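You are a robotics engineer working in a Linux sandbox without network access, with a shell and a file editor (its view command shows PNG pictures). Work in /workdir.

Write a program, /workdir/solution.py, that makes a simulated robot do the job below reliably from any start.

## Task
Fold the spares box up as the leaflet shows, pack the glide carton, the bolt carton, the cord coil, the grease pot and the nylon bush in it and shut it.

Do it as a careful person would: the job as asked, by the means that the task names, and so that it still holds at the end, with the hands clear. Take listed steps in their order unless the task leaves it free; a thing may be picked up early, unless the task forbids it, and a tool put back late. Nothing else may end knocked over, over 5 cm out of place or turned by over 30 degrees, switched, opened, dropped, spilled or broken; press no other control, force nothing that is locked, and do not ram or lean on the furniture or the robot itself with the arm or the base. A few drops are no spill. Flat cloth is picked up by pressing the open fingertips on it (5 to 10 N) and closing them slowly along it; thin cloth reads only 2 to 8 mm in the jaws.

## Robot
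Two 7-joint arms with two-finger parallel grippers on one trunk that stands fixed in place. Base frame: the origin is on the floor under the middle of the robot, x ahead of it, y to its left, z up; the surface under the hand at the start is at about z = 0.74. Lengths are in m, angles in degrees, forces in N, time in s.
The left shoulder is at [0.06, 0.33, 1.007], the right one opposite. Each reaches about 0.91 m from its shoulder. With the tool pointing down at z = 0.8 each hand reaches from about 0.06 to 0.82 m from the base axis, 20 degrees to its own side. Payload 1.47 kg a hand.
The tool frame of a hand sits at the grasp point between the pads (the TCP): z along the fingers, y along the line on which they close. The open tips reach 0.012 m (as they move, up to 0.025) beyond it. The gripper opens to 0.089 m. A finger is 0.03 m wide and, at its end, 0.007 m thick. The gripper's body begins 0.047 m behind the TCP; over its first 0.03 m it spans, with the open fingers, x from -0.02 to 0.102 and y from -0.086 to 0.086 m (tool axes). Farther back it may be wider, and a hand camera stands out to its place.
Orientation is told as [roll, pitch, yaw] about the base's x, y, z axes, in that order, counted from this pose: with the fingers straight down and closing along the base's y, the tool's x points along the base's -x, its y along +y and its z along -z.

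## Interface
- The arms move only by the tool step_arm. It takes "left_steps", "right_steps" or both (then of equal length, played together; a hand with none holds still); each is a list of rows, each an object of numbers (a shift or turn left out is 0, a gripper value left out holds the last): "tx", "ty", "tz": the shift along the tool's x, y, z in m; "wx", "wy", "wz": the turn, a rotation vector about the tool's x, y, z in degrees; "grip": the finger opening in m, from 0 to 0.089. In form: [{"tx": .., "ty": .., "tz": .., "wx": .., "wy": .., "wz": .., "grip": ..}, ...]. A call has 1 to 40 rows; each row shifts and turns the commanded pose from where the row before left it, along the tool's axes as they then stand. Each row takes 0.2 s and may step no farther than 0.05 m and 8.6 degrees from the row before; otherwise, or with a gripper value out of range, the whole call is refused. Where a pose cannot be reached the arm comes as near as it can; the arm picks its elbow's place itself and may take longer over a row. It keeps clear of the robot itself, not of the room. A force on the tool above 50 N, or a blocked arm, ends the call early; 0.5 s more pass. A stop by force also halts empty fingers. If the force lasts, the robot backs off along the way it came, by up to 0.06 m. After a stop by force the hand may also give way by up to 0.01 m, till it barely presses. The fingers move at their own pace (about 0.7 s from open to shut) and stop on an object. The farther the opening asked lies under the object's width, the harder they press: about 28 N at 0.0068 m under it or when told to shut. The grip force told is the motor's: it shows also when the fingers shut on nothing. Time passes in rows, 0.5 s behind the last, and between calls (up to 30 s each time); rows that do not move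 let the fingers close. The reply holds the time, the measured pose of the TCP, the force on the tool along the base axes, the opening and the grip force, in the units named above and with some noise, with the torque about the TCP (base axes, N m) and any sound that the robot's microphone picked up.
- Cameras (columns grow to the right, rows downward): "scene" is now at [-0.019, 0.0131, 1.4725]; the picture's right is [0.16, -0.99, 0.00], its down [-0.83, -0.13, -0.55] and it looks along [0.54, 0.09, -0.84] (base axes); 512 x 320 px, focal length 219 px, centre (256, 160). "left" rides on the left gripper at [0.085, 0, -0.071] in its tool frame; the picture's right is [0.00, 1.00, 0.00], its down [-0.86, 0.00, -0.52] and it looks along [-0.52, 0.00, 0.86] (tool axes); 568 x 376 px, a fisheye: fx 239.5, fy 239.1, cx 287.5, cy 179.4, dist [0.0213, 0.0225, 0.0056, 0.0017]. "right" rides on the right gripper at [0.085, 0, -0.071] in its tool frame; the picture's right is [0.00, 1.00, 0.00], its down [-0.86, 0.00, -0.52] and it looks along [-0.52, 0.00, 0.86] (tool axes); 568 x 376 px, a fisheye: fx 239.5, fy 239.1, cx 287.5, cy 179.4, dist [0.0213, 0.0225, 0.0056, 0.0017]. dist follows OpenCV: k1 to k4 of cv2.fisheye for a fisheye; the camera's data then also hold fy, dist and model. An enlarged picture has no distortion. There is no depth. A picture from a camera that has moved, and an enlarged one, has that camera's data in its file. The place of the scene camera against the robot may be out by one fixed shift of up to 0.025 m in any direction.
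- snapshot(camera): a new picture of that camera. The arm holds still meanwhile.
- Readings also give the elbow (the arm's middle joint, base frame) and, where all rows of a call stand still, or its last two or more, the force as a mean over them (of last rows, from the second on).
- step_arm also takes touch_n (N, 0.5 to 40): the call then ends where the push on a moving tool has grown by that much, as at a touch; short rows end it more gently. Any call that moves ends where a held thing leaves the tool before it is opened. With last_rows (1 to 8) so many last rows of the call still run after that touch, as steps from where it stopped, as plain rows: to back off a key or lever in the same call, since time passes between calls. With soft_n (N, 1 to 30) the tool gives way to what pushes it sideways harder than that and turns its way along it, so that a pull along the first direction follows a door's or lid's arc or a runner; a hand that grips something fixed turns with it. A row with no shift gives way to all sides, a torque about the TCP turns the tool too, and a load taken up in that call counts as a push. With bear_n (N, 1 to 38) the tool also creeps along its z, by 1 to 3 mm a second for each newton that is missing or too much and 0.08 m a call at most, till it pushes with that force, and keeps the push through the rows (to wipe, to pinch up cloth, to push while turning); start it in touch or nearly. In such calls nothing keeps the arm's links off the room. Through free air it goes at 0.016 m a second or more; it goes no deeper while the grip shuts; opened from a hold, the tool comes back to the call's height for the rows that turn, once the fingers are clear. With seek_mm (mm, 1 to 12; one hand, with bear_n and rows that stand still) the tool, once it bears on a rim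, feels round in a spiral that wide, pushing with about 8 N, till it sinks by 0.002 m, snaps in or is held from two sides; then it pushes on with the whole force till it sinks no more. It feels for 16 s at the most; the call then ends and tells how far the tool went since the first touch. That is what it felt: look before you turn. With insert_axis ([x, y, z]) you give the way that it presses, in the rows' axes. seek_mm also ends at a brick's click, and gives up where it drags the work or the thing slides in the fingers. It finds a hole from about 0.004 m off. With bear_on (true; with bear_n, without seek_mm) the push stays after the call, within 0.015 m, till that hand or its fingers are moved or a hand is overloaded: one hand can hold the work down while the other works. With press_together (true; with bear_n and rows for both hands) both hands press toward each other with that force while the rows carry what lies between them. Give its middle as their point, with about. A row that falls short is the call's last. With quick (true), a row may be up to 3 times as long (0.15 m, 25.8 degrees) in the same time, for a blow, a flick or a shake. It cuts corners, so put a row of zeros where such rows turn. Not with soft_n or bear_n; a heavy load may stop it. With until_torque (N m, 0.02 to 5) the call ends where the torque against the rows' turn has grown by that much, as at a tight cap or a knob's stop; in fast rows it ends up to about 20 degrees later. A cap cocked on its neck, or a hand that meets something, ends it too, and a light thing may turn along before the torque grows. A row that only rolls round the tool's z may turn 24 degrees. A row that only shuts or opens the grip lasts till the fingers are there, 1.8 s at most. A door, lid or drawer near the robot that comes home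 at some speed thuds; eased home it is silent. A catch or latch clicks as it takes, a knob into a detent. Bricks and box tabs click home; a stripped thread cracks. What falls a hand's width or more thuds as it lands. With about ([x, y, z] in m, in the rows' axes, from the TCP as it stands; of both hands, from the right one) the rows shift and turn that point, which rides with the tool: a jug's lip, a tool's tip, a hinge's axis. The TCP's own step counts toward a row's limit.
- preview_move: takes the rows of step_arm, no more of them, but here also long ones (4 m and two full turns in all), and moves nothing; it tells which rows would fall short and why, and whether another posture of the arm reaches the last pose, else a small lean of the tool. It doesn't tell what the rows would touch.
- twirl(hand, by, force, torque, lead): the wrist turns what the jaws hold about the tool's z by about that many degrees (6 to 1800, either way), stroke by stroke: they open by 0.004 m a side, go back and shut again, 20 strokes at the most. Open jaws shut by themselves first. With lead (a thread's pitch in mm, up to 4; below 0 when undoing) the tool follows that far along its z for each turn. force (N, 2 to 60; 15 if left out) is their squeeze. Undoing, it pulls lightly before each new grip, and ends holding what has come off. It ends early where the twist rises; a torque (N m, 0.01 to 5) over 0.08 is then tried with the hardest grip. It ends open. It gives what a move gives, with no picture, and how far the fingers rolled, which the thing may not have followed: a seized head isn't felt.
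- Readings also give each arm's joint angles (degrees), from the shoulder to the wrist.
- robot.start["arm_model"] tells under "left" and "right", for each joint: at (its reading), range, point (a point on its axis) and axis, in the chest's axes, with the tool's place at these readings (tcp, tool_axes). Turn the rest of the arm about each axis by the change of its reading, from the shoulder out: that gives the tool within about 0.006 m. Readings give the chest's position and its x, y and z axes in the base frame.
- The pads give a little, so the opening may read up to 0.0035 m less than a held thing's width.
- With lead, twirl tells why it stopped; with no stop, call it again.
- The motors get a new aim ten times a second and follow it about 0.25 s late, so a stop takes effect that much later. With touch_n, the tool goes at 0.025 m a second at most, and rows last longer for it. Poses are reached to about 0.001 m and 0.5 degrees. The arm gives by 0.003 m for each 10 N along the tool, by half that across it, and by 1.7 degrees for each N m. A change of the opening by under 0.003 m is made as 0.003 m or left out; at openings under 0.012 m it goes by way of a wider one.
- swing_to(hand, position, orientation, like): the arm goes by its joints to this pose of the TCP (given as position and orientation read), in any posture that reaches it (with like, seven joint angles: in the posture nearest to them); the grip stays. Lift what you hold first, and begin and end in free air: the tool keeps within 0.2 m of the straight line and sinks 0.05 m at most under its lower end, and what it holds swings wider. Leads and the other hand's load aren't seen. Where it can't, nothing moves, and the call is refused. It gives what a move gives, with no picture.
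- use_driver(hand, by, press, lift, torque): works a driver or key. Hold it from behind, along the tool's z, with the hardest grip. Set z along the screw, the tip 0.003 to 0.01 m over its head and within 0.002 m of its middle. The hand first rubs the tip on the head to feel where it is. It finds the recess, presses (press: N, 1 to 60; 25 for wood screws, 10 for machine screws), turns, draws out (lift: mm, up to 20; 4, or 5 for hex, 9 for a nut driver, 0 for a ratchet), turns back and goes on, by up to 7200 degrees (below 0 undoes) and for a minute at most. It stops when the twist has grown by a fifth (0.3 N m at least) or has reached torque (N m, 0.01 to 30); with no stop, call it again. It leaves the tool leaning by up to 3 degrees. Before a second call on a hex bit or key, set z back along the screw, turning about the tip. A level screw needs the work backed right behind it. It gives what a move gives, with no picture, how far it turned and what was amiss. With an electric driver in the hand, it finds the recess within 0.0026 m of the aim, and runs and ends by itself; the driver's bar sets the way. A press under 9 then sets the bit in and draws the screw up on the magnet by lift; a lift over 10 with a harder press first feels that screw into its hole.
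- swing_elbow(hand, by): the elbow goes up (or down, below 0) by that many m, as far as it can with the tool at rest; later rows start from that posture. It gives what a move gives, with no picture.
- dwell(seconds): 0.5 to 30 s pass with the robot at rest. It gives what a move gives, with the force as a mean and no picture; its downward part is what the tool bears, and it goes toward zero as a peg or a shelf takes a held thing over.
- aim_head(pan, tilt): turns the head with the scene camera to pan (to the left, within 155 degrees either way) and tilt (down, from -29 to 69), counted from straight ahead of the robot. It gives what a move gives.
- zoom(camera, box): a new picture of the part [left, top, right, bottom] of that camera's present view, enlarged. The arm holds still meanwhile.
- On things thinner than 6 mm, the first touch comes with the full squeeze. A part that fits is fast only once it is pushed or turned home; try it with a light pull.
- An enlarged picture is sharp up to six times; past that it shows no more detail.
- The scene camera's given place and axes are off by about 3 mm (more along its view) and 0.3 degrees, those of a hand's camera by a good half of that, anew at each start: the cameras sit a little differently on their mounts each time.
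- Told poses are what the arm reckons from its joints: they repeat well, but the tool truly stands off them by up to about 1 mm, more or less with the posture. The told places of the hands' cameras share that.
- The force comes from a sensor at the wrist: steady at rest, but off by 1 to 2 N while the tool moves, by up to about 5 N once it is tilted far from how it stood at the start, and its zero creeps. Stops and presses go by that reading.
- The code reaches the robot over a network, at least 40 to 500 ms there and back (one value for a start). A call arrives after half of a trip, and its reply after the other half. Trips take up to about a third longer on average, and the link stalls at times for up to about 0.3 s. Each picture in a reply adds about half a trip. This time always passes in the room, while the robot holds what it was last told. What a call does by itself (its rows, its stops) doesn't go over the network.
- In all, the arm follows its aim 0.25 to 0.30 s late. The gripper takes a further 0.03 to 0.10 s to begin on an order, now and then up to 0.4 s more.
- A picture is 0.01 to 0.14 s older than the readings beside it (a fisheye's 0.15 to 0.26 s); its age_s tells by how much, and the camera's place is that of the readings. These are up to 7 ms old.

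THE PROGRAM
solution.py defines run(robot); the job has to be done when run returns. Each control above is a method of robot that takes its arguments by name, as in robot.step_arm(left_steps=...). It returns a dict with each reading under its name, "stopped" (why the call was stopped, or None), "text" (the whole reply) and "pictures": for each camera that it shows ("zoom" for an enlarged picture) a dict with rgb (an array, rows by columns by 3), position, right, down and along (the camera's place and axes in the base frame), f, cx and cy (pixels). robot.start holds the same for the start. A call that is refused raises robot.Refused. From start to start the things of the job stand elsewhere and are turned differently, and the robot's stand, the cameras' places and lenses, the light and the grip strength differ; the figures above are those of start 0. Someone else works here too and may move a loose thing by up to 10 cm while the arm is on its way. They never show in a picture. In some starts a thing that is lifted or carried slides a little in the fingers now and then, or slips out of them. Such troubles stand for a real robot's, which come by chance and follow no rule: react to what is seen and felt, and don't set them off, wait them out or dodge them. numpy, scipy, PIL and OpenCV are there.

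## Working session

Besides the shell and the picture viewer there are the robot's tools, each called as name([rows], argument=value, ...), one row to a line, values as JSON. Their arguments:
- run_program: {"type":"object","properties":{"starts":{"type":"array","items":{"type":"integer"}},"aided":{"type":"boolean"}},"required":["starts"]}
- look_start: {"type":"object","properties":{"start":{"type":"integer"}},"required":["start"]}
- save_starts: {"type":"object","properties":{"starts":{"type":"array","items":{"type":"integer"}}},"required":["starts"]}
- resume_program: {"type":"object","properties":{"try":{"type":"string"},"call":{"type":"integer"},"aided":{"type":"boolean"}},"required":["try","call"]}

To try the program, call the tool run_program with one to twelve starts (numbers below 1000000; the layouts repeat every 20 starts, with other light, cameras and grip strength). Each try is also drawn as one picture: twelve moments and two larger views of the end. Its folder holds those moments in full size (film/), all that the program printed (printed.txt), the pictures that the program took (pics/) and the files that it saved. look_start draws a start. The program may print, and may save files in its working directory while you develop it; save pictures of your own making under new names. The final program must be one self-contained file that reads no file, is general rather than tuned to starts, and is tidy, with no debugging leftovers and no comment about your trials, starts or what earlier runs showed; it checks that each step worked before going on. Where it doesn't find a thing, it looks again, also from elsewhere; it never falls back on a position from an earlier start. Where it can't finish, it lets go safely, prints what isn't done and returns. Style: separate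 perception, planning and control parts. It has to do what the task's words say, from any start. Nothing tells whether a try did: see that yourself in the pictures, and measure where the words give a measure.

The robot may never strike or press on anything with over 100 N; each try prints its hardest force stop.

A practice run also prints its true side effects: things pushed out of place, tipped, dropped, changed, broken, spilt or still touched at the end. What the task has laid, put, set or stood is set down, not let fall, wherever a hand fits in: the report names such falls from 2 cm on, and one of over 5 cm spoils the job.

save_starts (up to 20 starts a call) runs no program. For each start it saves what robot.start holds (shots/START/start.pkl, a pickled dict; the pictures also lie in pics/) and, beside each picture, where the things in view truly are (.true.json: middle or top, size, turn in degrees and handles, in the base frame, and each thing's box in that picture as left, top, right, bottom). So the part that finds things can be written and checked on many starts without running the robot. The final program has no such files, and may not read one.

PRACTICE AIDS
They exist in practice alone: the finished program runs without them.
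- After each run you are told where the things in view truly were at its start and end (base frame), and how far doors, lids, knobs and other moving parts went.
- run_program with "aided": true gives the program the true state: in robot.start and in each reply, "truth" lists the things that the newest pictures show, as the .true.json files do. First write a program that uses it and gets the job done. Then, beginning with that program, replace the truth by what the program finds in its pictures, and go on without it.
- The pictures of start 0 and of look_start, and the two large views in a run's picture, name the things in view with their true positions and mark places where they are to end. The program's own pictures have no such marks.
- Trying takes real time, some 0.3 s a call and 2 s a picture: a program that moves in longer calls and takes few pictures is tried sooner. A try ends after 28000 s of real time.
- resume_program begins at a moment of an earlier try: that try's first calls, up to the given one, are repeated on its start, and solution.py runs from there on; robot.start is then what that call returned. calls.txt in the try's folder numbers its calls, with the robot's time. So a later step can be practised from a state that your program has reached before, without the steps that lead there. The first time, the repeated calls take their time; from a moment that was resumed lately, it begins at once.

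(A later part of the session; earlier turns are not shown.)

View /workdir/runs/052_start10/probe.png

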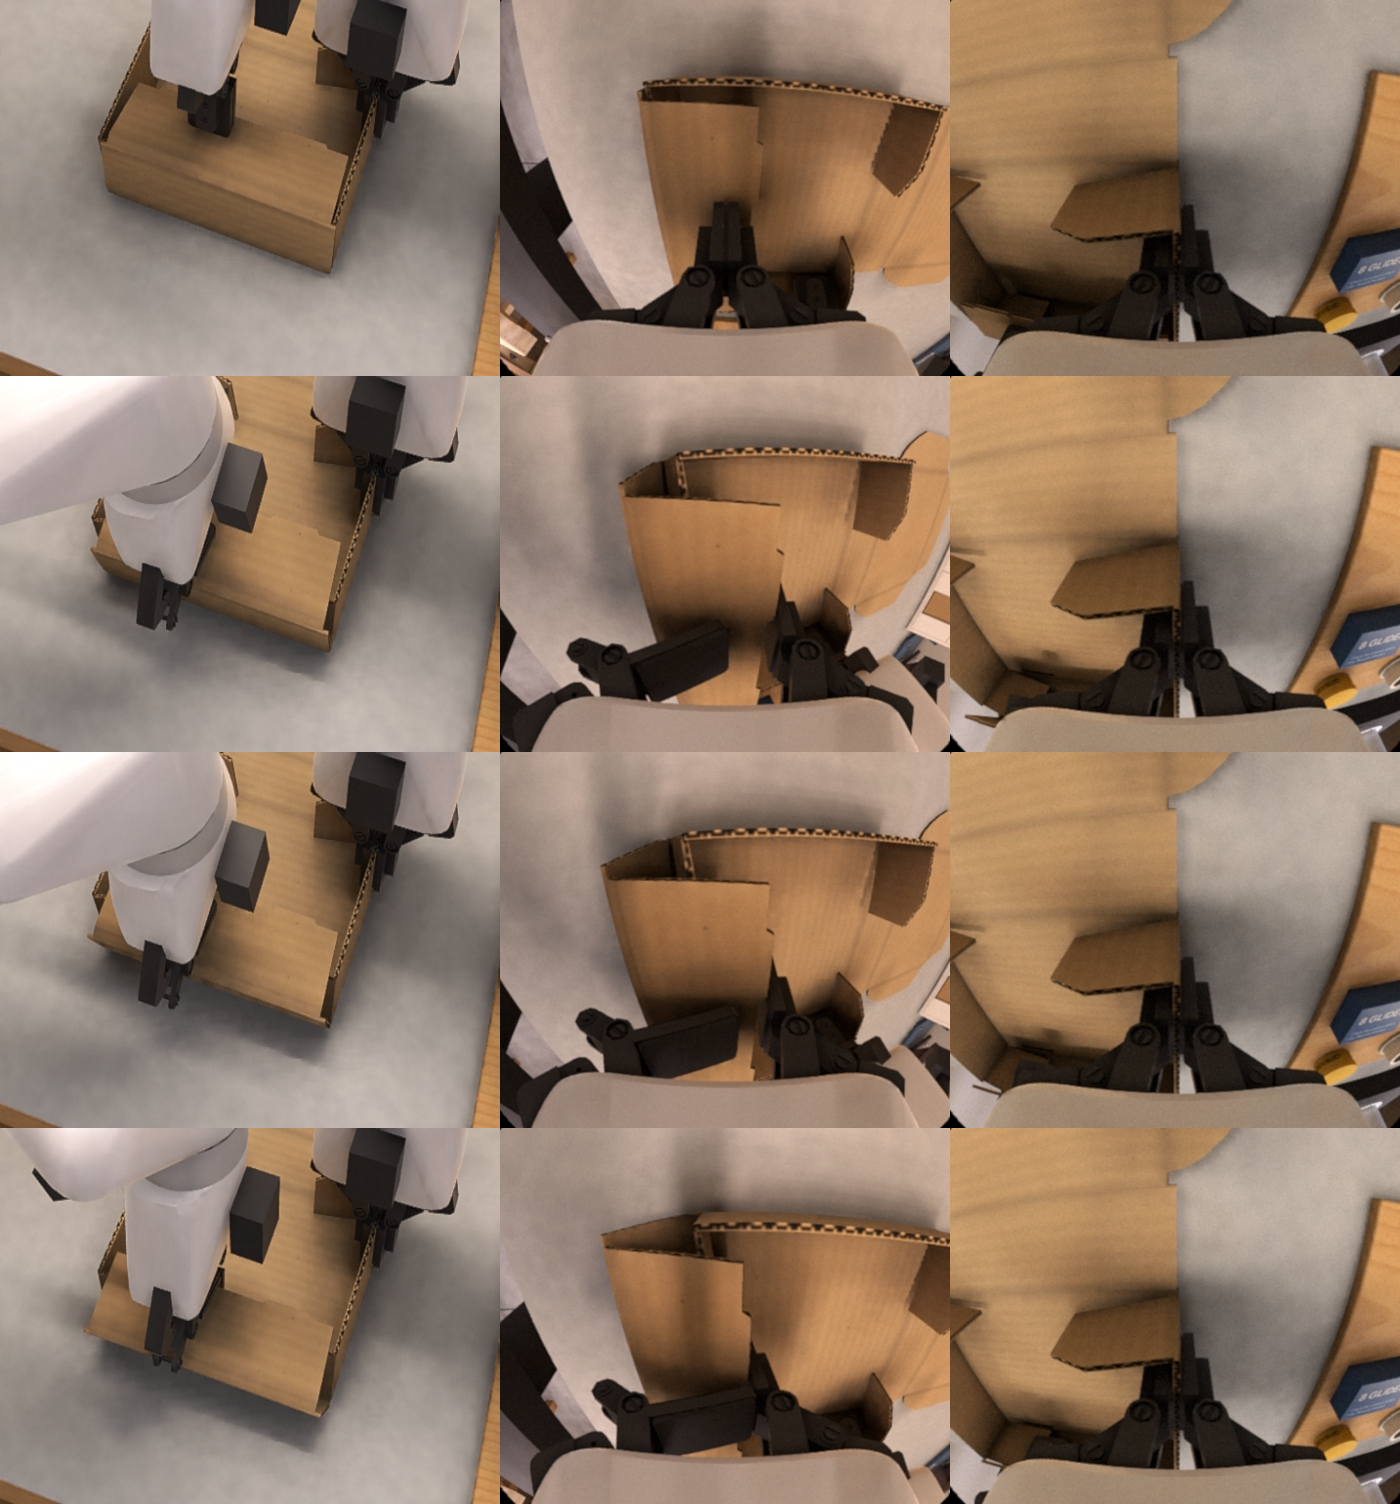

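```bash
cd /workdir && cat src/1_model.py src/4_control.py
```

```text
"""Fold the spares box as the leaflet shows, pack the five spares and shut it.

The parts of this file: the model of the box and the spares, perception, planning,
control, and the job that ties them together. Lengths are in mm, angles in degrees,
forces in N. The box's frame has its origin on the table under the middle of the box's
floor, u toward the lid, v to the left and z up.
"""
import re
from contextlib import suppress
from dataclasses import astuple, dataclass, field, replace
from functools import cached_property

import cv2
import numpy as np
from scipy import ndimage
from scipy.spatial.transform import Rotation

# ======================================================================================
# Model
# ======================================================================================

TABLE_Z = 740.0
CARD = 2.8
LEFT, RIGHT = 1, -1
FRONT, BACK = -1, 1
SIDE_NAMES = {LEFT: "left", RIGHT: "right"}
END_NAMES = {FRONT: "front", BACK: "back"}
U, V, Z = np.eye(3)


class Fault(Exception):
    """A step did not go as planned."""


def sin(degrees):
    return np.sin(np.radians(degrees))


def cos(degrees):
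    return np.cos(np.radians(degrees))


def vec(u, v, z=0.0):
    return np.array([u, v, z], float)


def wrap(degrees, period=360.0):
    return (degrees + period / 2) % period - period / 2


def turn(axis, degrees):
    """The matrix of a turn about a unit axis."""
    x, y, z = axis
    cross = np.array([[0, -z, y], [z, 0, -x], [-y, x, 0]])
    return np.eye(3) + sin(degrees) * cross + (1 - cos(degrees)) * cross @ cross


@dataclass(frozen=True)
class Frame:
    """A place and a heading on the table, in the base frame."""

    x: float
    y: float
    heading: float = 0.0

    @property
    def axes(self):
        return turn(Z, self.heading)

    def to_base(self, points):
        return vec(self.x, self.y, TABLE_Z) + np.asarray(points) @ self.axes.T

    def to_local(self, points):
        return (np.asarray(points) - vec(self.x, self.y, TABLE_Z)) @ self.axes

    def near(self, other, distance, angle):
        return (np.hypot(self.x - other.x, self.y - other.y) <= distance
                and abs(wrap(self.heading - other.heading)) <= angle)


WORKPLACE = Frame(500, 100)


@dataclass(frozen=True)
class Panel:
    """A panel of the flat blank: it rises about the hinge, its outline's first edge."""

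    parent: str
    out: np.ndarray
    outline: list

    @property
    def hinge(self):
        return vec(*self.outline[0], CARD / 2)

    @property
    def axis(self):
        return vec(self.out[1], -self.out[0])


def side_panel(side):
    return f"{SIDE_NAMES[side]} side"


def ear_panel(side, end):
    return f"{SIDE_NAMES[side]} {END_NAMES[end]} ear"


def wing_panel(side):
    return f"{SIDE_NAMES[side]} lid wing"


def blank_panels():
    """The panels of the blank by name, each after its parent."""
    def across(half):
        return [(half[0][0], -half[0][1])] + half + [(u, -v) for u, v in half[:0:-1]]

    panels = {
        "floor": Panel("", U, across([(-74, 86.5), (74, 86.5)])),
        "front wall": Panel("floor", -U, across([(-74, 88), (-122, 88)])),
        "wall top": Panel("front wall", -U, across([(-122, 88), (-129, 86)])),
        "inner wall": Panel("wall top", -U, across([(-129, 84), (-173.5, 81)])),
        "back wall": Panel("floor", U, across([(74, 87), (122, 87)])),
        "lid": Panel("back wall", U, across([(122, 82.5), (260, 82.5)])),
        "lid flap": Panel("lid", U, across([(260, 77), (300, 66)])),
    }
    for side in (LEFT, RIGHT):
        def mirrored(outline):
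            return [(u, side * v) for u, v in outline]

        wall = side_panel(side)
        panels[wall] = Panel("floor", side * V, mirrored(
            [(-71, 86.5), (71, 86.5), (71, 134), (-71, 134)]))
        panels[ear_panel(side, FRONT)] = Panel(wall, -U, mirrored(
            [(-71, 89.5), (-71, 132.5), (-109, 132.5), (-129.5, 122.5), (-129.5, 89.5)]))
        panels[ear_panel(side, BACK)] = Panel(wall, U, mirrored(
            [(71, 89.5), (71, 132.5), (107, 132.5), (126.5, 122.5), (126.5, 89.5)]))
        panels[wing_panel(side)] = Panel("lid", side * V, mirrored(
            [(127, 82), (253, 82), (238, 122.5), (171, 122.5), (152, 113), (137, 103),
             (130, 93)]))
    return panels


PANELS = blank_panels()
# These stand square once the tabs of the inner wall are home.
LOCKED_PANELS = ["front wall", "wall top", "inner wall", "left side", "right side",
                 "left front ear", "right front ear"]


@dataclass(frozen=True)
class Box:
    """Where the box is and how far each panel is folded.

    A reared box lies on its lid, with the tray standing off the table.
    """

    frame: Frame
    angles: dict = field(default_factory=lambda: dict.fromkeys(PANELS, 0.0))
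    reared: bool = False

    def folded(self, angles):
        return replace(self, angles={**self.angles, **angles})

    def holds(self, place):
        """Whether a place is over the box's floor."""
        u, v, _ = self.frame.to_local(place.to_base(np.zeros(3)))
        return abs(u) < 66 and abs(v) < 80


def rim(length, width, rounded):
    """Points round an ellipse or a rectangle about the origin."""
    angles = (np.arange(64) + 0.5) * 360 / 64
    rays = np.column_stack([cos(angles), sin(angles), 0 * angles])
    if not rounded:
        rays /= np.abs(rays).max(axis=1, keepdims=True)
    return rays * vec(length / 2, width / 2)


@dataclass(frozen=True)
class Spare:
    """A thing to pack. It is gripped end to end and set down at its slot.

    `edge` is the height of its outline as seen from above, `foot` the size of its foot
    against that outline, and `wall` the width of a ring.
    """

    name: str
    colour: str
    length: float
    width: float
    edge: float
    slot: tuple
    foot: float = 1.0
    wall: float = np.inf

    @property
    def round(self):
        return self.length == self.width

    @property
    def outline(self):
        """Points round its footprint, in its own frame."""
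        return rim(self.length, self.width, self.round)


SPARES = (
    Spare("grease pot", "yellow", 42, 42, edge=21, slot=(25, 51), foot=0.9),
    Spare("cord coil", "black", 52, 52, edge=15, slot=(25, 0), foot=0.86, wall=11),
    Spare("nylon bush", "white", 34, 34, edge=21, slot=(25, -51), foot=1.22, wall=5),
    Spare("glide carton", "blue", 60, 42, edge=20, slot=(-30, 37)),
    Spare("bolt carton", "green", 55, 34, edge=20, slot=(-30, -39)),
)
SPARE_HEIGHT = 21
BOARD = 9.0


@dataclass(frozen=True)
class Sighting:
    """Where a spare is: the frame's u runs along its length, base is its foot's height."""

    frame: Frame
    base: float


FINGER_HALF_WIDTH = 15.5
FINGER_PLATE = 6.2
FINGER_BACK = 12.7


def finger_reach(gap):
    """How far the fingertips reach beyond the TCP at that opening."""
    return np.interp(gap, [0, 20, 30, 40, 50, 60, 75, 89],
                     [24.3, 24.7, 24.4, 23.7, 22.6, 21.0, 17.3, 12.2])


def finger_blocks(gap):
    """The corners of blocks that enclose the fingers and their links, in the tool's frame."""
    tip = finger_reach(gap)
    spans = [((gap / 2 - 1, gap / 2 + FINGER_BACK + 2), (tip - 42, tip + 1)),
             ((gap / 2 - 4, 70), (-50, tip - 36))]
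    return np.array([[(x, side * y, z) for x in (-17, 17) for y in ys for z in zs]
                     for side in (LEFT, RIGHT) for ys, zs in spans])


# ======================================================================================
# Control
# ======================================================================================

ROWS_PER_CALL = 40
GUARD = 12
TRAVEL_Z = 170
REST_Z = 199
OUT_OF_REACH = "out of reach"


class Arms:
    """Both hands, the robot's latest readings and the frame in which poses are meant."""

    def __init__(self, robot):
        self.robot = robot
        self.readings = dict(robot.start)
        self.frame = SIDES_STATION
        self.clicks = 0
        self.hands = {side: Hand(self, side) for side in (LEFT, RIGHT)}

    def __getitem__(self, side):
        return self.hands[side]

    def call(self, tool, **arguments):
        try:
            reply = getattr(self.robot, tool)(**arguments)
        except self.robot.Refused as refusal:
            raise Fault(f"{tool} was refused: {refusal}") from refusal
        self.readings.update(reply)
        for heard in re.findall(r"heard:(.*)", reply["text"]):
            self.clicks += heard.count("click")
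        return reply

    def wait(self, seconds):
        self.call("dwell", seconds=seconds)

    def picture(self, camera):
        return {**self.call("snapshot", camera=camera)["pictures"][camera], "camera": camera}


class Hand:
    """Moves one hand. `aim` mirrors the pose that the robot has been told to hold."""

    def __init__(self, arms, side):
        self.arms = arms
        self.side = side
        self.name = SIDE_NAMES[side]
        self.gap = self.width
        self.aim = self.measured()
        self.zero = np.zeros(3)

    def read(self, name):
        return self.arms.readings[f"{self.name}_{name}"]

    @property
    def width(self):
        return self.read("grip_width") * 1000

    @property
    def force(self):
        return (self.read("force") - self.zero) @ self.arms.frame.axes

    def tare(self):
        self.zero = np.array(self.read("force"))

    def measured(self):
        turned = Rotation.from_euler("xyz", self.read("orientation"), degrees=True)
        return np.array(self.read("position")) * 1000, turned.as_matrix() @ TOOL_DOWN

    def sync(self):
        self.aim = self.measured()

    def picture(self):
        """A picture from this hand's camera, with the places of the fingers in front of it."""
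        tcp, axes = self.measured()
        return {**self.arms.picture(self.name), "fingers": tcp + finger_blocks(self.width) @ axes.T}

    def local(self, tcp, axes):
        """A pose of the base frame in the work frame, its yaw within the wrist's range."""
        axes = self.arms.frame.axes.T @ axes
        roll, pitch, yaw = Rotation.from_matrix(axes @ TOOL_DOWN).as_euler("XYZ", degrees=True)
        middle = self.side * 150 - self.arms.frame.heading
        tip = self.arms.frame.to_local(tcp) + axes[:, 2] * finger_reach(self.gap)
        return Pose(tip, middle + wrap(yaw - middle), pitch, -roll, self.gap)

    @property
    def pose(self):
        return self.local(*self.aim)

    @property
    def tip(self):
        return self.local(*self.measured()).tip

    def send(self, path, **options):
        """One call of step_arm along (tcp, axes, gap) in the base frame."""
        rows = []
        for tcp, axes, gap in path:
            here, turned = self.aim
            shift = (tcp - here) @ turned
            twist = Rotation.from_matrix(turned.T @ axes).as_rotvec(degrees=True)
            shift *= min(1, 49 / max(np.linalg.norm(shift), 1e-9))
            twist *= min(1, 8.5 / max(np.linalg.norm(twist), 1e-9))
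            row = {} if gap is None else {"grip": float(np.clip(gap, 0, 89)) / 1000}
            if max(np.linalg.norm(shift), np.linalg.norm(twist)) > 1e-4:
                row.update(zip(("tx", "ty", "tz", "wx", "wy", "wz"),
                               map(float, [*shift / 1000, *twist])))
            rows.append(row)
            self.aim = (here + turned @ shift,
                        turned @ Rotation.from_rotvec(twist, degrees=True).as_matrix())
        return self.arms.call("step_arm", **{f"{self.name}_steps": rows}, **options)

    def resume(self):
        """Press again as before; a stop of the other hand has taken the push away."""
        tcp, axes = self.aim
        self.sync()
        here = self.aim[0]
        if np.linalg.norm(tcp - here) > 3:
            self.send([(here + (tcp - here) * min(1, k / 4), axes, None) for k in range(1, 7)])

    def follow(self, poses, step=40, twist=8, settle=0, **options):
        """Go through the poses. Tells why the robot stopped short, or None."""
        frame, last, path = self.arms.frame, self.pose, []
        for pose in poses:
            path += [(frame.to_base(p.tcp), frame.axes @ p.axes, p.gap)
                     for p in between(last, pose, step, twist)]
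            last = pose
        path += [(*path[-1][:2], None)] * settle
        self.gap = last.gap
        while path:
            reply = self.send(path[:ROWS_PER_CALL], **options)
            done = ROWS_PER_CALL
            if reply["stopped"]:
                self.sync()
                self.arms[-self.side].resume()
                # Card that springs off a finger is told as a lost load: carry on.
                row = re.search(r"stopped in row (\d+)", reply["text"])
                if not row or "left the tool" not in reply["text"]:
                    return reply["stopped"]
                done = max(int(row.group(1)) - 1, 1)
            path = path[done:]
        lag = np.linalg.norm(self.measured()[0] - self.aim[0]) - np.linalg.norm(self.read("force"))
        if lag > 3:
            self.sync()
        return OUT_OF_REACH if lag > 10 else None

    def move(self, *poses, **options):
        stopped = self.follow(poses, **options)
        if stopped:
            raise Fault(f"the {self.name} hand was stopped: {stopped}")

    def shift(self, shift, **options):
        self.move(self.pose.shifted(shift), **options)

    def travel(self, *poses):
        """Go through free air and make sure of having arrived."""
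        for way in (poses, poses[-1:]):
            stopped = self.follow(way, settle=2)
            if stopped not in (None, OUT_OF_REACH):
                break
            self.sync()
            self.tare()
            if np.linalg.norm(self.tip - poses[-1].tip) < 5:
                return
        raise Fault(f"the {self.name} hand does not reach its place: {stopped}")

    def fly(self, pose, height=TRAVEL_Z):
        """Travel up, across at that height or more, and down."""
        here = self.pose
        rise = [here.at_height(height)] if here.tip[2] < height - 5 else []
        across = [pose.at_height(height)] if pose.tip[2] < height else []
        self.travel(*rise, *across, pose)
        if pose.tip[2] >= REST_Z:
            self.unwind()

    def unwind(self):
        """Shoulder and upper arm creep round against each other; turn them back."""
        joints = self.read("joint angles")
        if abs(joints[2]) > 40:
            with suppress(Fault):
                self.arms.call("swing_to", hand=self.name, position=self.read("position"),
                               orientation=self.read("orientation"),
                               like=[joints[0] + joints[2], 0, 0, 110, 0, 70, joints[6]])
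            self.sync()

    def park(self, height=TRAVEL_Z):
        if np.linalg.norm(self.pose.tip - park_pose(self.side).tip) > 30:
            self.fly(park_pose(self.side), height)

    def grip(self, gap):
        self.move(self.pose.opened(gap), settle=3)

    def push(self, direction, newton, stiffness, stride, tries):
        """Step along a direction until the force at rest is right. Tells if it is."""
        for _ in range(tries):
            missing = newton + self.force @ direction
            if abs(missing) < 1:
                return True
            self.shift(direction * np.clip(missing / stiffness, -stride, stride), settle=2)
        return abs(newton + self.force @ direction) < 0.3 * newton + 1

    def press(self, newton):
        """Go down to a touch and bear on it, easing off any sideways drag."""
        self.tare()
        self.follow([self.pose.shifted(-15 * Z)], step=1.5, touch_n=2)
        for _ in range(8):
            force = self.force
            if abs(force[2] - newton) < 1.5:
                return
            self.shift(vec(*force[:2] / 6, np.clip((force[2] - newton) / 3, -4, 4)), settle=2)
        if self.force[2] < newton / 2:
            raise Fault(f"the {self.name} hand finds nothing to press on")

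    def hold(self, pose, newton):
        """Come down from above and hold the card at that pose."""
        self.fly(pose.at_height(max(pose.tip[2] + 50, 90)))
        self.move(pose.shifted(12 * Z), step=5, touch_n=GUARD)
        self.press(newton)

    def lift_off(self):
        self.shift(30 * Z, step=6, settle=2)
        self.sync()

    def pinch(self, pose):
        """Come down astride a wall and grip it."""
        self.fly(pose.at_height(100))
        self.move(pose, step=5, touch_n=GUARD)
        self.move(pose.shifted(-2.5 * np.sign(pose.tip[1]) * V).opened(0), settle=3)
        if not 0.5 < self.width < 8:
            raise Fault(f"the {self.name} hand has missed the wall")

    def unpinch(self):
        self.grip(24)
        self.sync()

    @property
    def gripping(self):
        return self.read("gripper_force") > 4 and self.width > max(self.gap, 0) + 0.5

    def slide(self, station):
        """Keep the pose toward the work while its frame goes to the station."""
        pose = self.pose
        self.arms.frame = station
        self.move(pose, step=10, twist=3, settle=2)
```

```bash
cd /workdir && cat dev/probe1.py dev/hook.py dev/build.sh; cat runs/052_start10/printed.txt | tail -30; cat runs/052_start10/log.txt | tail -30
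```

```text
def run(robot):
    job=Dev.job=Job(robot); a=job.arms; a.frame=FRONT_STATION; L,R=job.left,job.right; L.gap=R.gap=0; roll=FrontRoll(); ims=[]
    def look(tag):
        p=a.call('zoom',camera='scene',box=BOX)['pictures']['zoom']['rgb']; q=a.picture('left')['rgb']; r=a.picture('right')['rgb']
        T=Dev.T; b=T['spares box']
        print('>',tag,hs(L),{SHORT[k]:round(T['spares box '+k]['now']) for k in SHORT if 'spares box '+k in T and abs(T['spares box '+k]['now'])>1},FRONT_STATION.to_local(np.array(b['centre'])*1000),b['yaw'],b['tilt'])
        ims.append(np.hstack([cv2.resize(p,(500,376)),q[:,60:510],r[:,60:510]]))
    a.call('aim_head',pan=20,tilt=57); p=a.picture('scene'); x,y=View(p).project(FRONT_STATION.to_base(vec(-50,0,30))); BOX=[float(x-44),float(y-33),float(x+44),float(y+33)]
    L.move(*roll.fold_over(), step=4, settle=2); look('over')
    L.move(*roll.straddle(), settle=2); look('straddle')
    D=roll.fold_down()
    L.move(*D[:6], step=4, settle=2); look('down1')
    L.move(*D[6:], step=4, settle=2); look('down2')
    cv2.imwrite('probe.png',np.vstack(ims)[...,::-1])


# ---------------- development only ----------------
import pickle, traceback, time as _time
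np.set_printoptions(precision=1, suppress=True, linewidth=200)
SHORT={'left side':'LS','right side':'RS','left front ear':'LFE','right front ear':'RFE','left back ear':'LBE','right back ear':'RBE','front wall':'FW','wall top':'WT','inner wall':'IW','back wall':'BW','lid':'LID','left lid wing':'LW','right lid wing':'RW','lid flap':'FL'}
import builtins
_LOG=[]
def print(*a,**k):
    t=' '.join(map(str,a)); _LOG.append(t)
    if not t.startswith((' ','*')): builtins.print(f'[{Dev.step}]',t[:200])
class Dev:
    T={}; log=[]; step=''; job=None; last={}; calls=0
def _note(r):
    for t in r.get('truth',[]) or []: Dev.T[t['name']]=t
def truth_box():
    T=Dev.T; b=T['spares box']; ang={k:(T['spares box '+k]['now'] if 'spares box '+k in T else 0.0) for k in PANELS}
    reared=b['tilt']>12
    g=lambda n:complex(*T['spares box '+n]['pivot'][:2])*1000
    if reared: L=[(74,'back wall'),(122,'lid'),(260,'lid flap')]
    else:
        L=[(86.5j,'left side'),(-86.5j,'right side'),(-74,'front wall'),(74,'back wall')]
        if abs(ang['lid'])<3: L+=[(74+48*cos(ang['back wall']),'lid'),(74+186*cos(ang['back wall']),'lid flap')]
    L=[(complex(a),g(n)) for a,n in L if 'spares box '+n in Dev.last]
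    if not reared: L+=[(0,complex(*b['centre'][:2])*1000)]
    if len(L)<3: k=np.exp(1j*np.radians(b['yaw']+90)); a,w=np.array(L).T
    else: a,w=np.array(L).T; k=((w-w.mean())*np.conj(a-a.mean())).sum(); k/=abs(k)
    o=w.mean()-k*a.mean()
    return Box(Frame(o.real,o.imag,float(np.degrees(np.angle(k)))),ang,reared)
def truth_spare(sp):
    t=Dev.last.get(sp.name)
    return t and Sighting(Frame(t['centre'][0]*1000,t['centre'][1]*1000,t['yaw']),t['foot_top_z'][0]*1000-TABLE_Z)
def fmt(b):
    if b is None: return 'None'
    return f"({b.frame.x:.1f},{b.frame.y:.1f},{b.frame.heading:.1f}){'R' if b.reared else ''} "+' '.join(f"{v}{b.angles[k]:.0f}" for k,v in SHORT.items() if abs(b.angles[k])>1.5)
_call=Arms.call
def call(self,tool,**kw):
    r=_call(self,tool,**kw); _note(r); Dev.calls+=1
    if r.get('stopped') and kw.get('touch_n')!=2 and 'left the tool' not in r['text']: print('  STOP',Dev.calls,r['stopped'])
    if tool=='swing_to': print('  swing',kw['hand'],kw['like'],r[kw['hand']+'_joint angles'])
    if 'heard' in r['text']: print('  ',Dev.calls,re.findall('heard:.*',r['text']))
    if tool in('snapshot','zoom'):
        name=kw['camera'] if tool=='snapshot' else 'zoom'; p=dict(r['pictures'][name]); p['rgb']=cv2.imencode('.png',p['rgb'])[1]
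        Dev.last={t['name']:t for t in r.get('truth',[]) or []}
        try: tb=truth_box()
        except Exception: tb=None
        pk=lambda b:b and dict(x=b.frame.x,y=b.frame.y,heading=b.frame.heading,angles=b.angles,reared=b.reared)
        import sys
        Dev.log.append(dict(pic=p,camera=kw['camera'],tool=tool,step=Dev.step,by=[f.name for f in traceback.extract_stack() if f.name not in('picture','call')][-1],call=Dev.calls,truth=Dev.last,box=pk(tb),guess=pk(Dev.job.box),read={k:v for k,v in self.readings.items() if k.startswith(('left_','right_','clock'))}))
    return r
Arms.call=call
def safe_truth():
    try: return truth_box()
    except Exception: return None
def _trace(cls,name,after):
    f=getattr(cls,name)
    def g(self,*a,**k):
        r=f(self,*a,**k); after(self,r,*a); return r
    setattr(cls,name,g)
_trace(Eye,'box',lambda s,r,pic,*a:setattr(Dev,'ag',agreement(s.view(pic),r) if r else 0))
def _sp(s,r,sp,pic,c,reach,*a):
    t=truth_spare(sp)
    if reach<100 and (r or reach<50): print('  see',sp.name,reach,r and Dev.job.box.frame.to_local(r.frame.to_base(r.base*Z)),'err',r and t and np.array([r.frame.x-t.frame.x,r.frame.y-t.frame.y,r.base-t.base]))
_trace(Eye,'spare',_sp); _trace(Eye,'spare_again',lambda s,r,sp,pic,last:_sp(s,r,sp,pic,None,20))
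_trace(Hand,'unwind',lambda s,r,*a:None)
def hs(h): return f"{h.name[0].upper()}{h.tip} F{h.force} w{h.width:.1f}/{h.read('gripper_force'):.0f}N"
_trace(Job,'survey',lambda s,r,*a:print(f"  [{Dev.calls} {s.arms.readings['clock']:.0f}s] {fmt(s.box)}"+f" ag{Dev.ag:.2f}"+('' if not Dev.last else '\n     truth '+fmt(safe_truth()))))
_trace(Hand,'grip',lambda s,r,*a:print('  grip',a,hs(s)))
_trace(Hand,'push',lambda s,r,*a:VERBOSE and print('  push',r,hs(s)))
_trace(Hand,'slide',lambda s,r,*a:print('  slid',hs(s)))
_trace(Hand,'move',lambda s,r,*a:VERBOSE and VERBOSE>1 and print('    mv',Dev.calls,hs(s)))
def run(robot):
    job=Dev.job=Job(robot); _note(robot.start); t0=_time.time()
    steps=job.steps()
    def named(w,f):
        def g(*a):
            Dev.step=w; print('*',w)
            try: f(*a)
            except Fault: raise
            except Exception: print('Traceback',traceback.format_exc()[-180:]); print(' ',traceback.format_exc()); raise
        return g
    steps=[(w,named(w,f),a) for w,f,a in steps]
    if FIRST:
        for h in job.arms.hands.values():
            if h.read('gripper_force')>5: h.gap=0
        job.front_locked=FIRST>5
        if TRUTH: job.box=Box(Frame(*TRUTH[:3]),{k:float(TRUTH[3].get(SHORT.get(k),0)) for k in PANELS},TRUTH[4]); job.adopt(job.box); job.survey()
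        else: job.arms.picture('scene'); job.arms.picture('left'); job.adopt(truth_box())
    job.steps=lambda:steps[FIRST:LAST]
    try: job.do()
    except Exception: print(traceback.format_exc()[-190:]); print(' ',traceback.format_exc())
    print('robot time',job.arms.readings['clock'],'calls',Dev.calls,'pics',len(Dev.log),'real',round(_time.time()-t0))
    open('log.txt','w').write('\n'.join(_LOG)+'\n')
    pickle.dump(Dev.log,open('log.pkl','wb'))
#!/bin/sh
# build.sh            -> final program
# build.sh TRUTH FIRST LAST VERBOSE -> development build
cd /workdir
cat src/[1-5]_*.py > solution.py
if [ -n "$1" ]; then echo "TRUTH,FIRST,LAST,VERBOSE=$1,${2:-0},${3:-None},${4:-0}" >> solution.py; cat dev/hook.py >> solution.py; fi
python3 -c "import solution" && rm -rf __pycache__
[] > over L[-32.3  19.6  51.1] F[-0.1 -0.3  3.2] w0.0/22N {'LS': 85, 'RS': 90, 'LFE': 99, 'RFE': 100, 'RBE': 101, 'FW': 91, 'WT': 58, 'IW': 37} [2. 0. 1.] -91.0 0
[] > straddle L[-51.3  19.7  39.1] F[-1.   1.   4.1] w51.1/4N {'LS': 80, 'RS': 90, 'LFE': 93, 'RFE': 96, 'RBE': 101, 'FW': 70, 'WT': 63, 'IW': 26} [-1.  1.  1.] -90.0 0
[] > down1 L[-53.   19.6  29.2] F[-0.1  1.2  5.9] w45.5/4N {'LS': 80, 'RS': 90, 'LFE': 95, 'RFE': 96, 'RBE': 101, 'FW': 61, 'WT': 72, 'IW': 31} [-1.  1.  1.] -90.0 0
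[] > down2 L[-62.   19.3  20.9] F[ 0.2 -0.1  3.9] w34.8/15N {'LS': 86, 'RS': 90, 'LFE': 97, 'RFE': 96, 'RBE': 101, 'FW': 48, 'WT': 83, 'IW': 33} [-1.  1.  1.] -90.0 0cat: runs/052_start10/log.txt: No such file or directory
```

```bash
cd /workdir && cat src/2_perception.py
```

```text
# ======================================================================================
# Perception
# ======================================================================================

PANEL_NAMES = list(PANELS)


class View:
    """A picture and its camera. `mount` corrects the camera's place and turn (6 values)."""

    def __init__(self, picture, mount=(0,) * 6):
        self.picture = picture
        self.mount = mount
        self.fisheye = picture.get("model") == "fisheye"
        axes = np.column_stack([picture[axis] for axis in ("right", "down", "along")])
        self.position = np.array(picture["position"]) * 1000 + axes @ mount[:3]
        self.axes = axes @ Rotation.from_rotvec(mount[3:], degrees=True).as_matrix()
        self.centre = np.array([picture["cx"], picture["cy"]])
        self.focal = np.array([picture["f"], picture.get("fy", picture["f"])])

    @cached_property
    def white(self):
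        """The logarithm of the bare table's colour: the commonest grey on its plane."""
        pixels = self.project(table_grid(WORKPLACE, 8, 30))
        colours = np.log(self.colours(pixels)[self.shows(pixels)] + 8)
        grey = colours[(np.abs(colours[:, 0] - colours[:, 2]) < 0.3) & (colours[:, 1] > 4.2)]
        return np.median(grey, axis=0) if len(grey) > 30 else np.full(3, 5.1)

    def project(self, points):
        rays = (points - self.position) @ self.axes
        if not self.fisheye:
            return self.centre + self.focal * rays[..., :2] / np.maximum(rays[..., 2:], 1)
        off_axis = np.maximum(np.linalg.norm(rays[..., :2], axis=-1, keepdims=True), 1e-9)
        angle = np.minimum(np.arctan2(off_axis, rays[..., 2:]), 1.5)
        bent = angle * np.polyval([*self.picture["dist"][::-1], 1], angle ** 2)
        return self.centre + self.focal * rays[..., :2] * bent / off_axis

    @cached_property
    def clear(self):
        """A mask of the picture without its border, a fisheye's rim and its own gripper."""
        height, width = self.picture["rgb"].shape[:2]
        pixels = np.dstack(np.meshgrid(np.arange(width), np.arange(height)))
        clear = np.all((pixels > 2) & (pixels < (width - 3, height - 3)), axis=-1)
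        if self.fisheye:
            clear &= np.linalg.norm((pixels - self.centre) / self.focal, axis=-1) < 1.1
            clear &= pixels[..., 1] < 0.84 * height
        clear = clear.astype(np.uint8)
        for block in self.picture.get("fingers", ()):
            cv2.fillConvexPoly(clear, cv2.convexHull(self.project(block).astype(np.int32)), 0)
        return clear

    def shows(self, pixels):
        return ndimage.map_coordinates(self.clear, [pixels[..., 1], pixels[..., 0]], order=0) > 0

    def colours(self, pixels):
        """The colours at a two-dimensional array of pixels."""
        return cv2.remap(self.picture["rgb"].astype(np.float32), pixels.astype(np.float32),
                         None, cv2.INTER_LINEAR, borderMode=cv2.BORDER_REPLICATE)

    def profiles(self, pixels, normals, offsets):
        """The colours along a short line across each edge point."""
        return self.colours(pixels[:, None] + normals[:, None] * offsets[:, None])


def warmth(view, colours):
    """High on brown card and 0 on the grey table, in light and in shade."""
    return np.log((colours[..., 0] + 8) / (colours[..., 2] + 8)) - view.white[0] + view.white[2]


def edge_points(spacing=4):
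    """Points along every panel's outline: panel index, place on the flat blank, direction."""
    owners, points, directions = [], [], []
    for index, panel in enumerate(PANELS.values()):
        corners = np.array([vec(u, v, CARD / 2) for u, v in panel.outline])
        for start, end in zip(corners, np.roll(corners, -1, axis=0)):
            length = np.linalg.norm(end - start)
            count = max(1, round(length / spacing))
            owners += [index] * count
            points += [start + (end - start) * (k + 0.5) / count for k in range(count)]
            directions += [(end - start) / length] * count
    return np.array(owners), np.array(points), np.array(directions)


EDGE_OWNERS, EDGE_POINTS, EDGE_DIRECTIONS = edge_points()


def place(box, owners, points):
    """Where points of the flat blank are in the base frame, once it is folded like box."""
    def hinged(name, angle):
        panel, motion = PANELS[name], np.eye(4)
        motion[:3, :3] = turn(panel.axis, angle)
        motion[:3, 3] = panel.hinge - motion[:3, :3] @ panel.hinge
        return motion

    motions = {"": hinged("back wall", -box.angles["back wall"] * box.reared)}
    for name, panel in PANELS.items():
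        motions[name] = motions[panel.parent] @ hinged(name, box.angles[name])
    motion = np.array([motions[name] for name in PANELS])[owners]
    return box.frame.to_base(np.einsum("nij,nj->ni", motion[:, :3, :3], points) + motion[:, :3, 3])


def projected_edges(view, box):
    """Each edge point's pixel on the card's two faces, and the edge's normal there."""
    under, over, ahead, middle = (
        view.project(place(box, EDGE_OWNERS, EDGE_POINTS + shift))
        for shift in (-CARD / 2 * Z, CARD / 2 * Z, EDGE_DIRECTIONS, 0))
    along = ahead - middle
    along /= np.maximum(np.linalg.norm(along, axis=1, keepdims=True), 1e-9)
    return under, over, along[:, ::-1] * (1, -1)


def covered(view, under, over):
    """A function that tells which pixels the box covers."""
    scale = 2
    mask = np.zeros(np.array(view.picture["rgb"].shape[:2]) * scale, np.uint8)
    for index in range(len(PANELS)):
        own = EDGE_OWNERS == index
        for share in np.linspace(0, 1, 5):
            outline = (under[own] + share * (over[own] - under[own])).clip(-2000, 2000)
            cv2.fillPoly(mask, [np.round(outline * scale * 8).astype(np.int32)], 1, shift=3)
    return lambda pixels: ndimage.map_coordinates(
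        mask, [pixels[..., 1] * scale, pixels[..., 0] * scale], order=0) > 0


def silhouette(view, box):
    """The edge points that should be seen against the table.

    Gives their panels, their places on the flat blank, their pixels and outward normals.
    """
    under, over, normals = projected_edges(view, box)
    covers = covered(view, under, over)
    found = []
    for outward in (normals, -normals):
        upper = np.sum((over - under) * outward, axis=1, keepdims=True) > 0
        pixels = np.where(upper, over, under)
        points = EDGE_POINTS + np.where(upper, 1, -1) * CARD / 2 * Z
        free = view.shows(pixels) & view.shows(pixels + 4 * outward)
        for distance in (1.2, 3, 5):
            free &= ~covers(pixels + distance * outward)
        found.append((EDGE_OWNERS[free], points[free], pixels[free], outward[free]))
    return [np.concatenate(part) for part in zip(*found)]


def steepest(slopes, allowed, offsets):
    """For each row the offset of the highest allowed slope, near ones preferred, or NaN."""
    rows = np.arange(len(slopes))
    best = np.argmax(slopes * allowed / (1 + (offsets / offsets[-1]) ** 2), axis=1)
    before, peak, after = (slopes[rows, np.clip(best + k, 0, len(offsets) - 1)] for k in (-1, 0, 1))
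    nudge = np.clip((after - before) / np.maximum(4 * peak - 2 * (before + after), 1e-6), -1, 1)
    return np.where(allowed[rows, best], offsets[best] + nudge * (offsets[1] - offsets[0]), np.nan)


def card_edges(view, pixels, normals, reach):
    """How far out along each normal card ends and table begins; NaN where it does not."""
    if not len(pixels):
        return np.zeros(0)
    offsets = np.arange(-reach - 3, reach + 3.1, 0.5)
    colours = view.profiles(pixels, normals, offsets)
    blue, warm = colours[..., 2], ndimage.uniform_filter1d(warmth(view, colours), 3)
    rise = ndimage.gaussian_filter1d(blue, 1.2, order=1)[:, 6:-6]
    inner, outer = np.s_[:, :-12], np.s_[:, 12:]
    onto_table = ((warm[inner] - warm[outer] > 0.25) & (warm[outer] < 0.35)
                  & (blue[outer] > 1.2 * blue[inner]) & (rise > 0.03 * blue[outer]))
    return steepest(rise, onto_table, offsets[6:-6])


def agreement(view, box):
    """The share of the box's expected outline that the picture bears out."""
    _, _, pixels, normals = silhouette(view, box)
    return np.sum(np.abs(card_edges(view, pixels, normals, 4)) < 2) / max(len(pixels), 60)


def fit_outline(prior, spread, outlines, reaches):
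    """Adjust values until a model's outline lies on the edges found near it.

    `outlines(values, reach)` gives, for each picture, a function from values to the
    outline's pixels, their normals, and how far off along those an edge was found.
    `spread` is how far each value may be from its prior; 0 fixes it.
    """
    prior, spread = np.array(prior, float), np.array(spread, float)
    free, values = np.flatnonzero(spread), prior.copy()
    stiffness = np.diag(spread[free] ** -2)
    for reach in reaches:
        slopes, misses = [], []
        for pixels_at, normals, miss in outlines(values, reach):
            moved = [pixels_at(values + 0.01 * unit) for unit in np.eye(len(values))[free]]
            slope = np.sum((np.array(moved) - pixels_at(values)) * normals, axis=2).T / 0.01
            slopes.append(slope[np.isfinite(miss)])
            misses.append(miss[np.isfinite(miss)])
        slope, miss, step = np.concatenate(slopes), np.concatenate(misses), np.zeros(len(free))
        for _ in range(8):
            weight = 0.5 / (1 + ((miss - slope @ step) / (0.4 * reach)) ** 2) ** 2
            step = np.linalg.solve(slope.T * weight @ slope + stiffness,
                                   slope.T * weight @ miss + stiffness @ (prior - values)[free])
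        values[free] += step
    return values


def fit_box(views, box, loose=(), skip=(), play=15, calibrate=False):
    """Fit the box's place, the angles of its loose panels, and the camera's mount.

    The box may be off by `play`; panels in `skip` are left out of the outline.
    Gives the box and the mount.
    """
    def unpack(values):
        return replace(box, frame=Frame(*values[:3]), angles=dict(zip(PANELS, values[9:])))

    def outline(view, values, reach):
        def pixels_at(trial):
            return View(view.picture, trial[3:9]).project(place(unpack(trial), owners, points))

        view = View(view.picture, values[3:9])
        found = silhouette(view, unpack(values))
        owners, points, pixels, normals = (part[~np.isin(found[0], skip)] for part in found)
        return pixels_at, normals, card_edges(view, pixels, normals, reach)

    values = fit_outline(
        [*astuple(box.frame), *views[0].mount, *box.angles.values()],
        [play, play, play / 3, *np.repeat([2, 0.2], 3) * calibrate,
         *[3 * (name in loose) for name in PANELS]],
        lambda values, reach: [outline(view, values, reach) for view in views],
        reaches=(12, 8, 5, 3, 2, 2))
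    return unpack(values), values[3:9]


def swung_by(box, name):
    """The indices of the panels that move when the named one is folded."""
    def lineage(parent):
        return [PANEL_NAMES.index(parent)] + [
            index for child, panel in PANELS.items() if panel.parent == parent
            for index in lineage(child)]

    if box.reared and name == "back wall":
        return [index for index in range(len(PANELS)) if index not in lineage(name)]
    return lineage(name)


def brownness(view, pixels):
    """1 on card, -1 on the table and 0 outside the picture."""
    return np.clip((warmth(view, view.colours(pixels)) - 0.35) / 0.15, -1, 1) * view.shows(pixels)


def scan_angle(view, box, name):
    """The angle at which a panel covers brown card and its edges lie on sharp lines."""
    height, width = view.picture["rgb"].shape[:2]
    pixels = np.dstack(np.meshgrid(np.arange(0, width, 2), np.arange(0, height, 2)))
    brown = brownness(view, pixels)
    moving = np.isin(EDGE_OWNERS, swung_by(box, name))
    moving &= np.abs((EDGE_POINTS - PANELS[name].hinge) @ PANELS[name].out) > 15
    angles, scores = np.arange(0.0, 115, 1.5), []
    for angle in angles:
        under, over, normals = projected_edges(view, box.folded({name: angle}))
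        score = 0.25 * np.sum(brown[covered(view, under, over)(pixels)])
        use = moving & view.shows(over) & view.shows(under)
        for face in (under, over) if use.any() else ():
            sides = np.log(view.profiles(face[use], normals[use], np.array([-0.7, 0.7])) + 8)
            score += np.minimum(np.abs(sides[:, 1] - sides[:, 0]).max(axis=1), 0.4).sum()
        scores.append(score)
    return angles[np.argmax(ndimage.gaussian_filter1d(scores, 0.7))]


def table_grid(centre, cell, half, z=0.0):
    """A square of points around a frame's origin, as rows along y and columns along x."""
    steps = np.arange(-half, half + 1) * cell
    xs, ys = np.meshgrid(steps, steps)
    return np.dstack([centre.x + xs, centre.y + ys, np.full(xs.shape, TABLE_Z + z)])


def search_box(view, box, turns):
    """The place on the table where the box's shape best covers brown card."""
    cell, half = 4, 110
    pixels = view.project(table_grid(box.frame, cell, 2 * half))
    brown = brownness(view, pixels).astype(np.float32)
    found = []
    for heading in box.frame.heading + np.asarray(turns):
        trial = replace(box, frame=replace(box.frame, heading=heading))
        shape = covered(view, *projected_edges(view, trial)[:2])(pixels[half:-half, half:-half])
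        stencil = 2.0 * shape - ndimage.binary_dilation(shape, iterations=6)
        _, score, _, spot = cv2.minMaxLoc(
            cv2.matchTemplate(brown, stencil.astype(np.float32), cv2.TM_CCORR))
        x, y = (np.array(spot) - half) * cell
        found.append((score, box.frame.x + x, box.frame.y + y, wrap(heading)))
    return replace(box, frame=Frame(*max(found)[1:]))


def likeness(spare, view, colours):
    """From 0 to 1: how much like the spare's own colour these colours are."""
    red, green, blue = channels = np.moveaxis(np.log(colours + 8) - view.white, -1, 0)
    tint = np.ptp(channels, axis=0)
    measures = {
        "blue": (blue - red - 0.1) / 0.5,
        "green": (np.minimum(green - red, 2 * (green - blue)) - 0.05) / 0.3,
        "yellow": (green - blue - 2 * np.abs(red - green) - 0.1) / 0.4,
        "black": (-channels.max(axis=0) - 0.3) / 0.5 - 3 * np.maximum(tint - 0.35, 0),
        "white": (blue + 1.0) / 1.2 - 3 * np.maximum(tint - 0.25, 0),
    }
    return np.clip(measures[spare.colour], 0, 1)


def search_spare(view, spare, centre, reach, base):
    """The place within reach of centre that looks most like the spare, and how much."""
    cell, size = 2, 24
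    half = round(reach / cell) + size
    grid = table_grid(centre, cell, half, base + spare.edge)
    pixels = view.project(grid)
    like = likeness(spare, view, view.colours(pixels)).astype(np.float32)
    unseen = ndimage.maximum_filter(~view.shows(pixels), size)[size:-size, size:-size]
    found = []
    for heading in [0] if spare.round else range(0, 180, 10):
        along, across, _ = np.abs(np.moveaxis(
            Frame(0, 0, heading).to_local(table_grid(Frame(0, 0), cell, size)), -1, 0))
        outside = (np.hypot(along, across) - spare.length / 2 if spare.round
                   else np.maximum(along - spare.length / 2, across - spare.width / 2))
        body, around, hole = (part / max(part.sum(), 1) for part in (
            (outside < 0) & (outside > -spare.wall), (outside > 2) & (outside < 14),
            outside < -spare.wall - 2))
        stencil = (body - around - 0.4 * hole).astype(np.float32)
        _, score, _, (column, row) = cv2.minMaxLoc(
            cv2.matchTemplate(like, stencil, cv2.TM_CCORR) * ~unseen)
        found.append((score, *grid[row + size, column + size, :2], heading))
    score, *spot = max(found)
    return Sighting(Frame(*spot), base), score


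def edge_field(view, centre, half, z):
    """For each mm of a level plane a matrix: n @ matrix @ n is 1 on an edge with normal n."""
    pixels = view.project(table_grid(centre, 1, half, z))
    colours = np.log(view.colours(pixels) + 8)
    slopes = np.stack([ndimage.gaussian_filter(colours, (0.9, 0.9, 0), order=order)
                       for order in ((0, 1, 0), (1, 0, 0))], axis=-1)
    edges = np.einsum("...ci,...cj->...ij", slopes, slopes)
    strongest = ndimage.maximum_filter(np.trace(edges, axis1=2, axis2=3), 5)
    return edges * (view.shows(pixels) / (strongest + 0.03 ** 2))[..., None, None]


def fit_spare(view, spare, sighting):
    """Match the outline of a spare's top, and the near side of its foot, to sharp edges.

    Gives the sighting and the share of the outline that the picture bears out.
    """
    centre, reach = sighting.frame, 14
    top, foot = (edge_field(view, centre, reach + 40, sighting.base + z) for z in (spare.edge, 0))
    camera = (view.position - centre.to_base(np.zeros(3)))[:2]
    window = np.arange(2 * reach + 1) + 40
    found = []
    for heading in centre.heading + (np.zeros(1) if spare.round else np.arange(-24, 25, 1.5)):
        points = (spare.outline @ turn(Z, heading).T)[:, :2]
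        along = np.roll(points, -1, axis=0) - np.roll(points, 1, axis=0)
        normals = along[:, ::-1] * (1, -1) / np.linalg.norm(along, axis=1, keepdims=True)
        near = np.sum((camera - points) * normals, axis=1) > 20
        shares = [edges[np.ix_(window + y, window + x)] @ normal @ normal
                  for edges, use, size in ((top, slice(None), 1), (foot, near, spare.foot))
                  for (x, y), normal in zip(np.round(size * points[use]).astype(int), normals[use])]
        _, share, _, (x, y) = cv2.minMaxLoc(np.mean(shares, axis=0))
        found.append((share, centre.x + x - reach, centre.y + y - reach, heading))
    share, *spot = max(found)
    return replace(sighting, frame=Frame(*spot)), share


def support(view, spare, frame, box):
    """The height of what a spare stands on: the box's floor, the wooden board or the table."""
    if box.holds(frame):
        return CARD
    around = view.project(frame.to_base(1.4 * spare.outline))[None]
    return BOARD if brownness(view, around).sum() > 0 else 0.0


class Eye:
    """Finds the box and the spares in pictures, and knows how the cameras are mounted."""

    def __init__(self):
        self.mounts = {}

    def view(self, picture):
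        return View(picture, self.mounts.get(picture["camera"], np.zeros(6)))

    def search(self, picture, guess):
        """Roughly where the box is, at any heading."""
        return search_box(self.view(picture), guess, range(-180, 180, 5))

    def calibrate(self, pictures, box, play):
        """Learn a camera's mount from several views of the blank. Tells if they agree."""
        box, mount = fit_box([View(picture) for picture in pictures], box, play=play,
                             calibrate=True)
        if min(agreement(View(picture, mount), box) for picture in pictures) < 0.5:
            return False
        self.mounts[pictures[0]["camera"]] = mount
        return True

    def box(self, picture, guesses, loose):
        """The box as it now is, or None. Its `loose` panels may be at any angle."""
        view = self.view(picture)
        found = []
        for search in (False, True):
            for box in guesses:
                if search:
                    box = search_box(view, box, range(-45, 46, 5))
                box, _ = fit_box([view], box, skip=[k for n in loose for k in swung_by(box, n)])
                for name in loose:
                    box = box.folded({name: scan_angle(view, box, name)})
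                box, _ = fit_box([view], box, loose)
                found.append((agreement(view, box), box))
            score, box = max(found, key=lambda entry: entry[0])
            if score > 0.72:
                break
        return box if score > 0.5 else None

    def moved(self, picture, box):
        """Whether some other place of the box explains the picture clearly better."""
        view = self.view(picture)
        starts = (box, search_box(view, box, range(-45, 46, 5)))
        best = {True: agreement(view, box), False: 0.0}
        for fitted, _ in (fit_box([view], start) for start in starts):
            stayed = fitted.frame.near(box.frame, 10, 4)
            best[stayed] = max(best[stayed], agreement(view, fitted))
        return best[False] > best[True] + 0.2

    def spare(self, spare, picture, centre, reach, box):
        """A spare within reach of centre, or None."""
        view = self.view(picture)
        rough, _ = search_spare(view, spare, centre, reach, BOARD / 2)
        base = support(view, spare, rough.frame, box)
        sighting, score = search_spare(view, spare, rough.frame, 10, base)
        sighting, share = fit_spare(view, spare, sighting)
        return sighting if score > 0.3 and share > 0.35 else None

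    def spare_again(self, spare, picture, last):
        """A spare that is still where it was last seen, or None."""
        sighting, share = fit_spare(self.view(picture), spare, last)
        return sighting if share > 0.3 and sighting.frame.near(last.frame, 6, 8) else None
```

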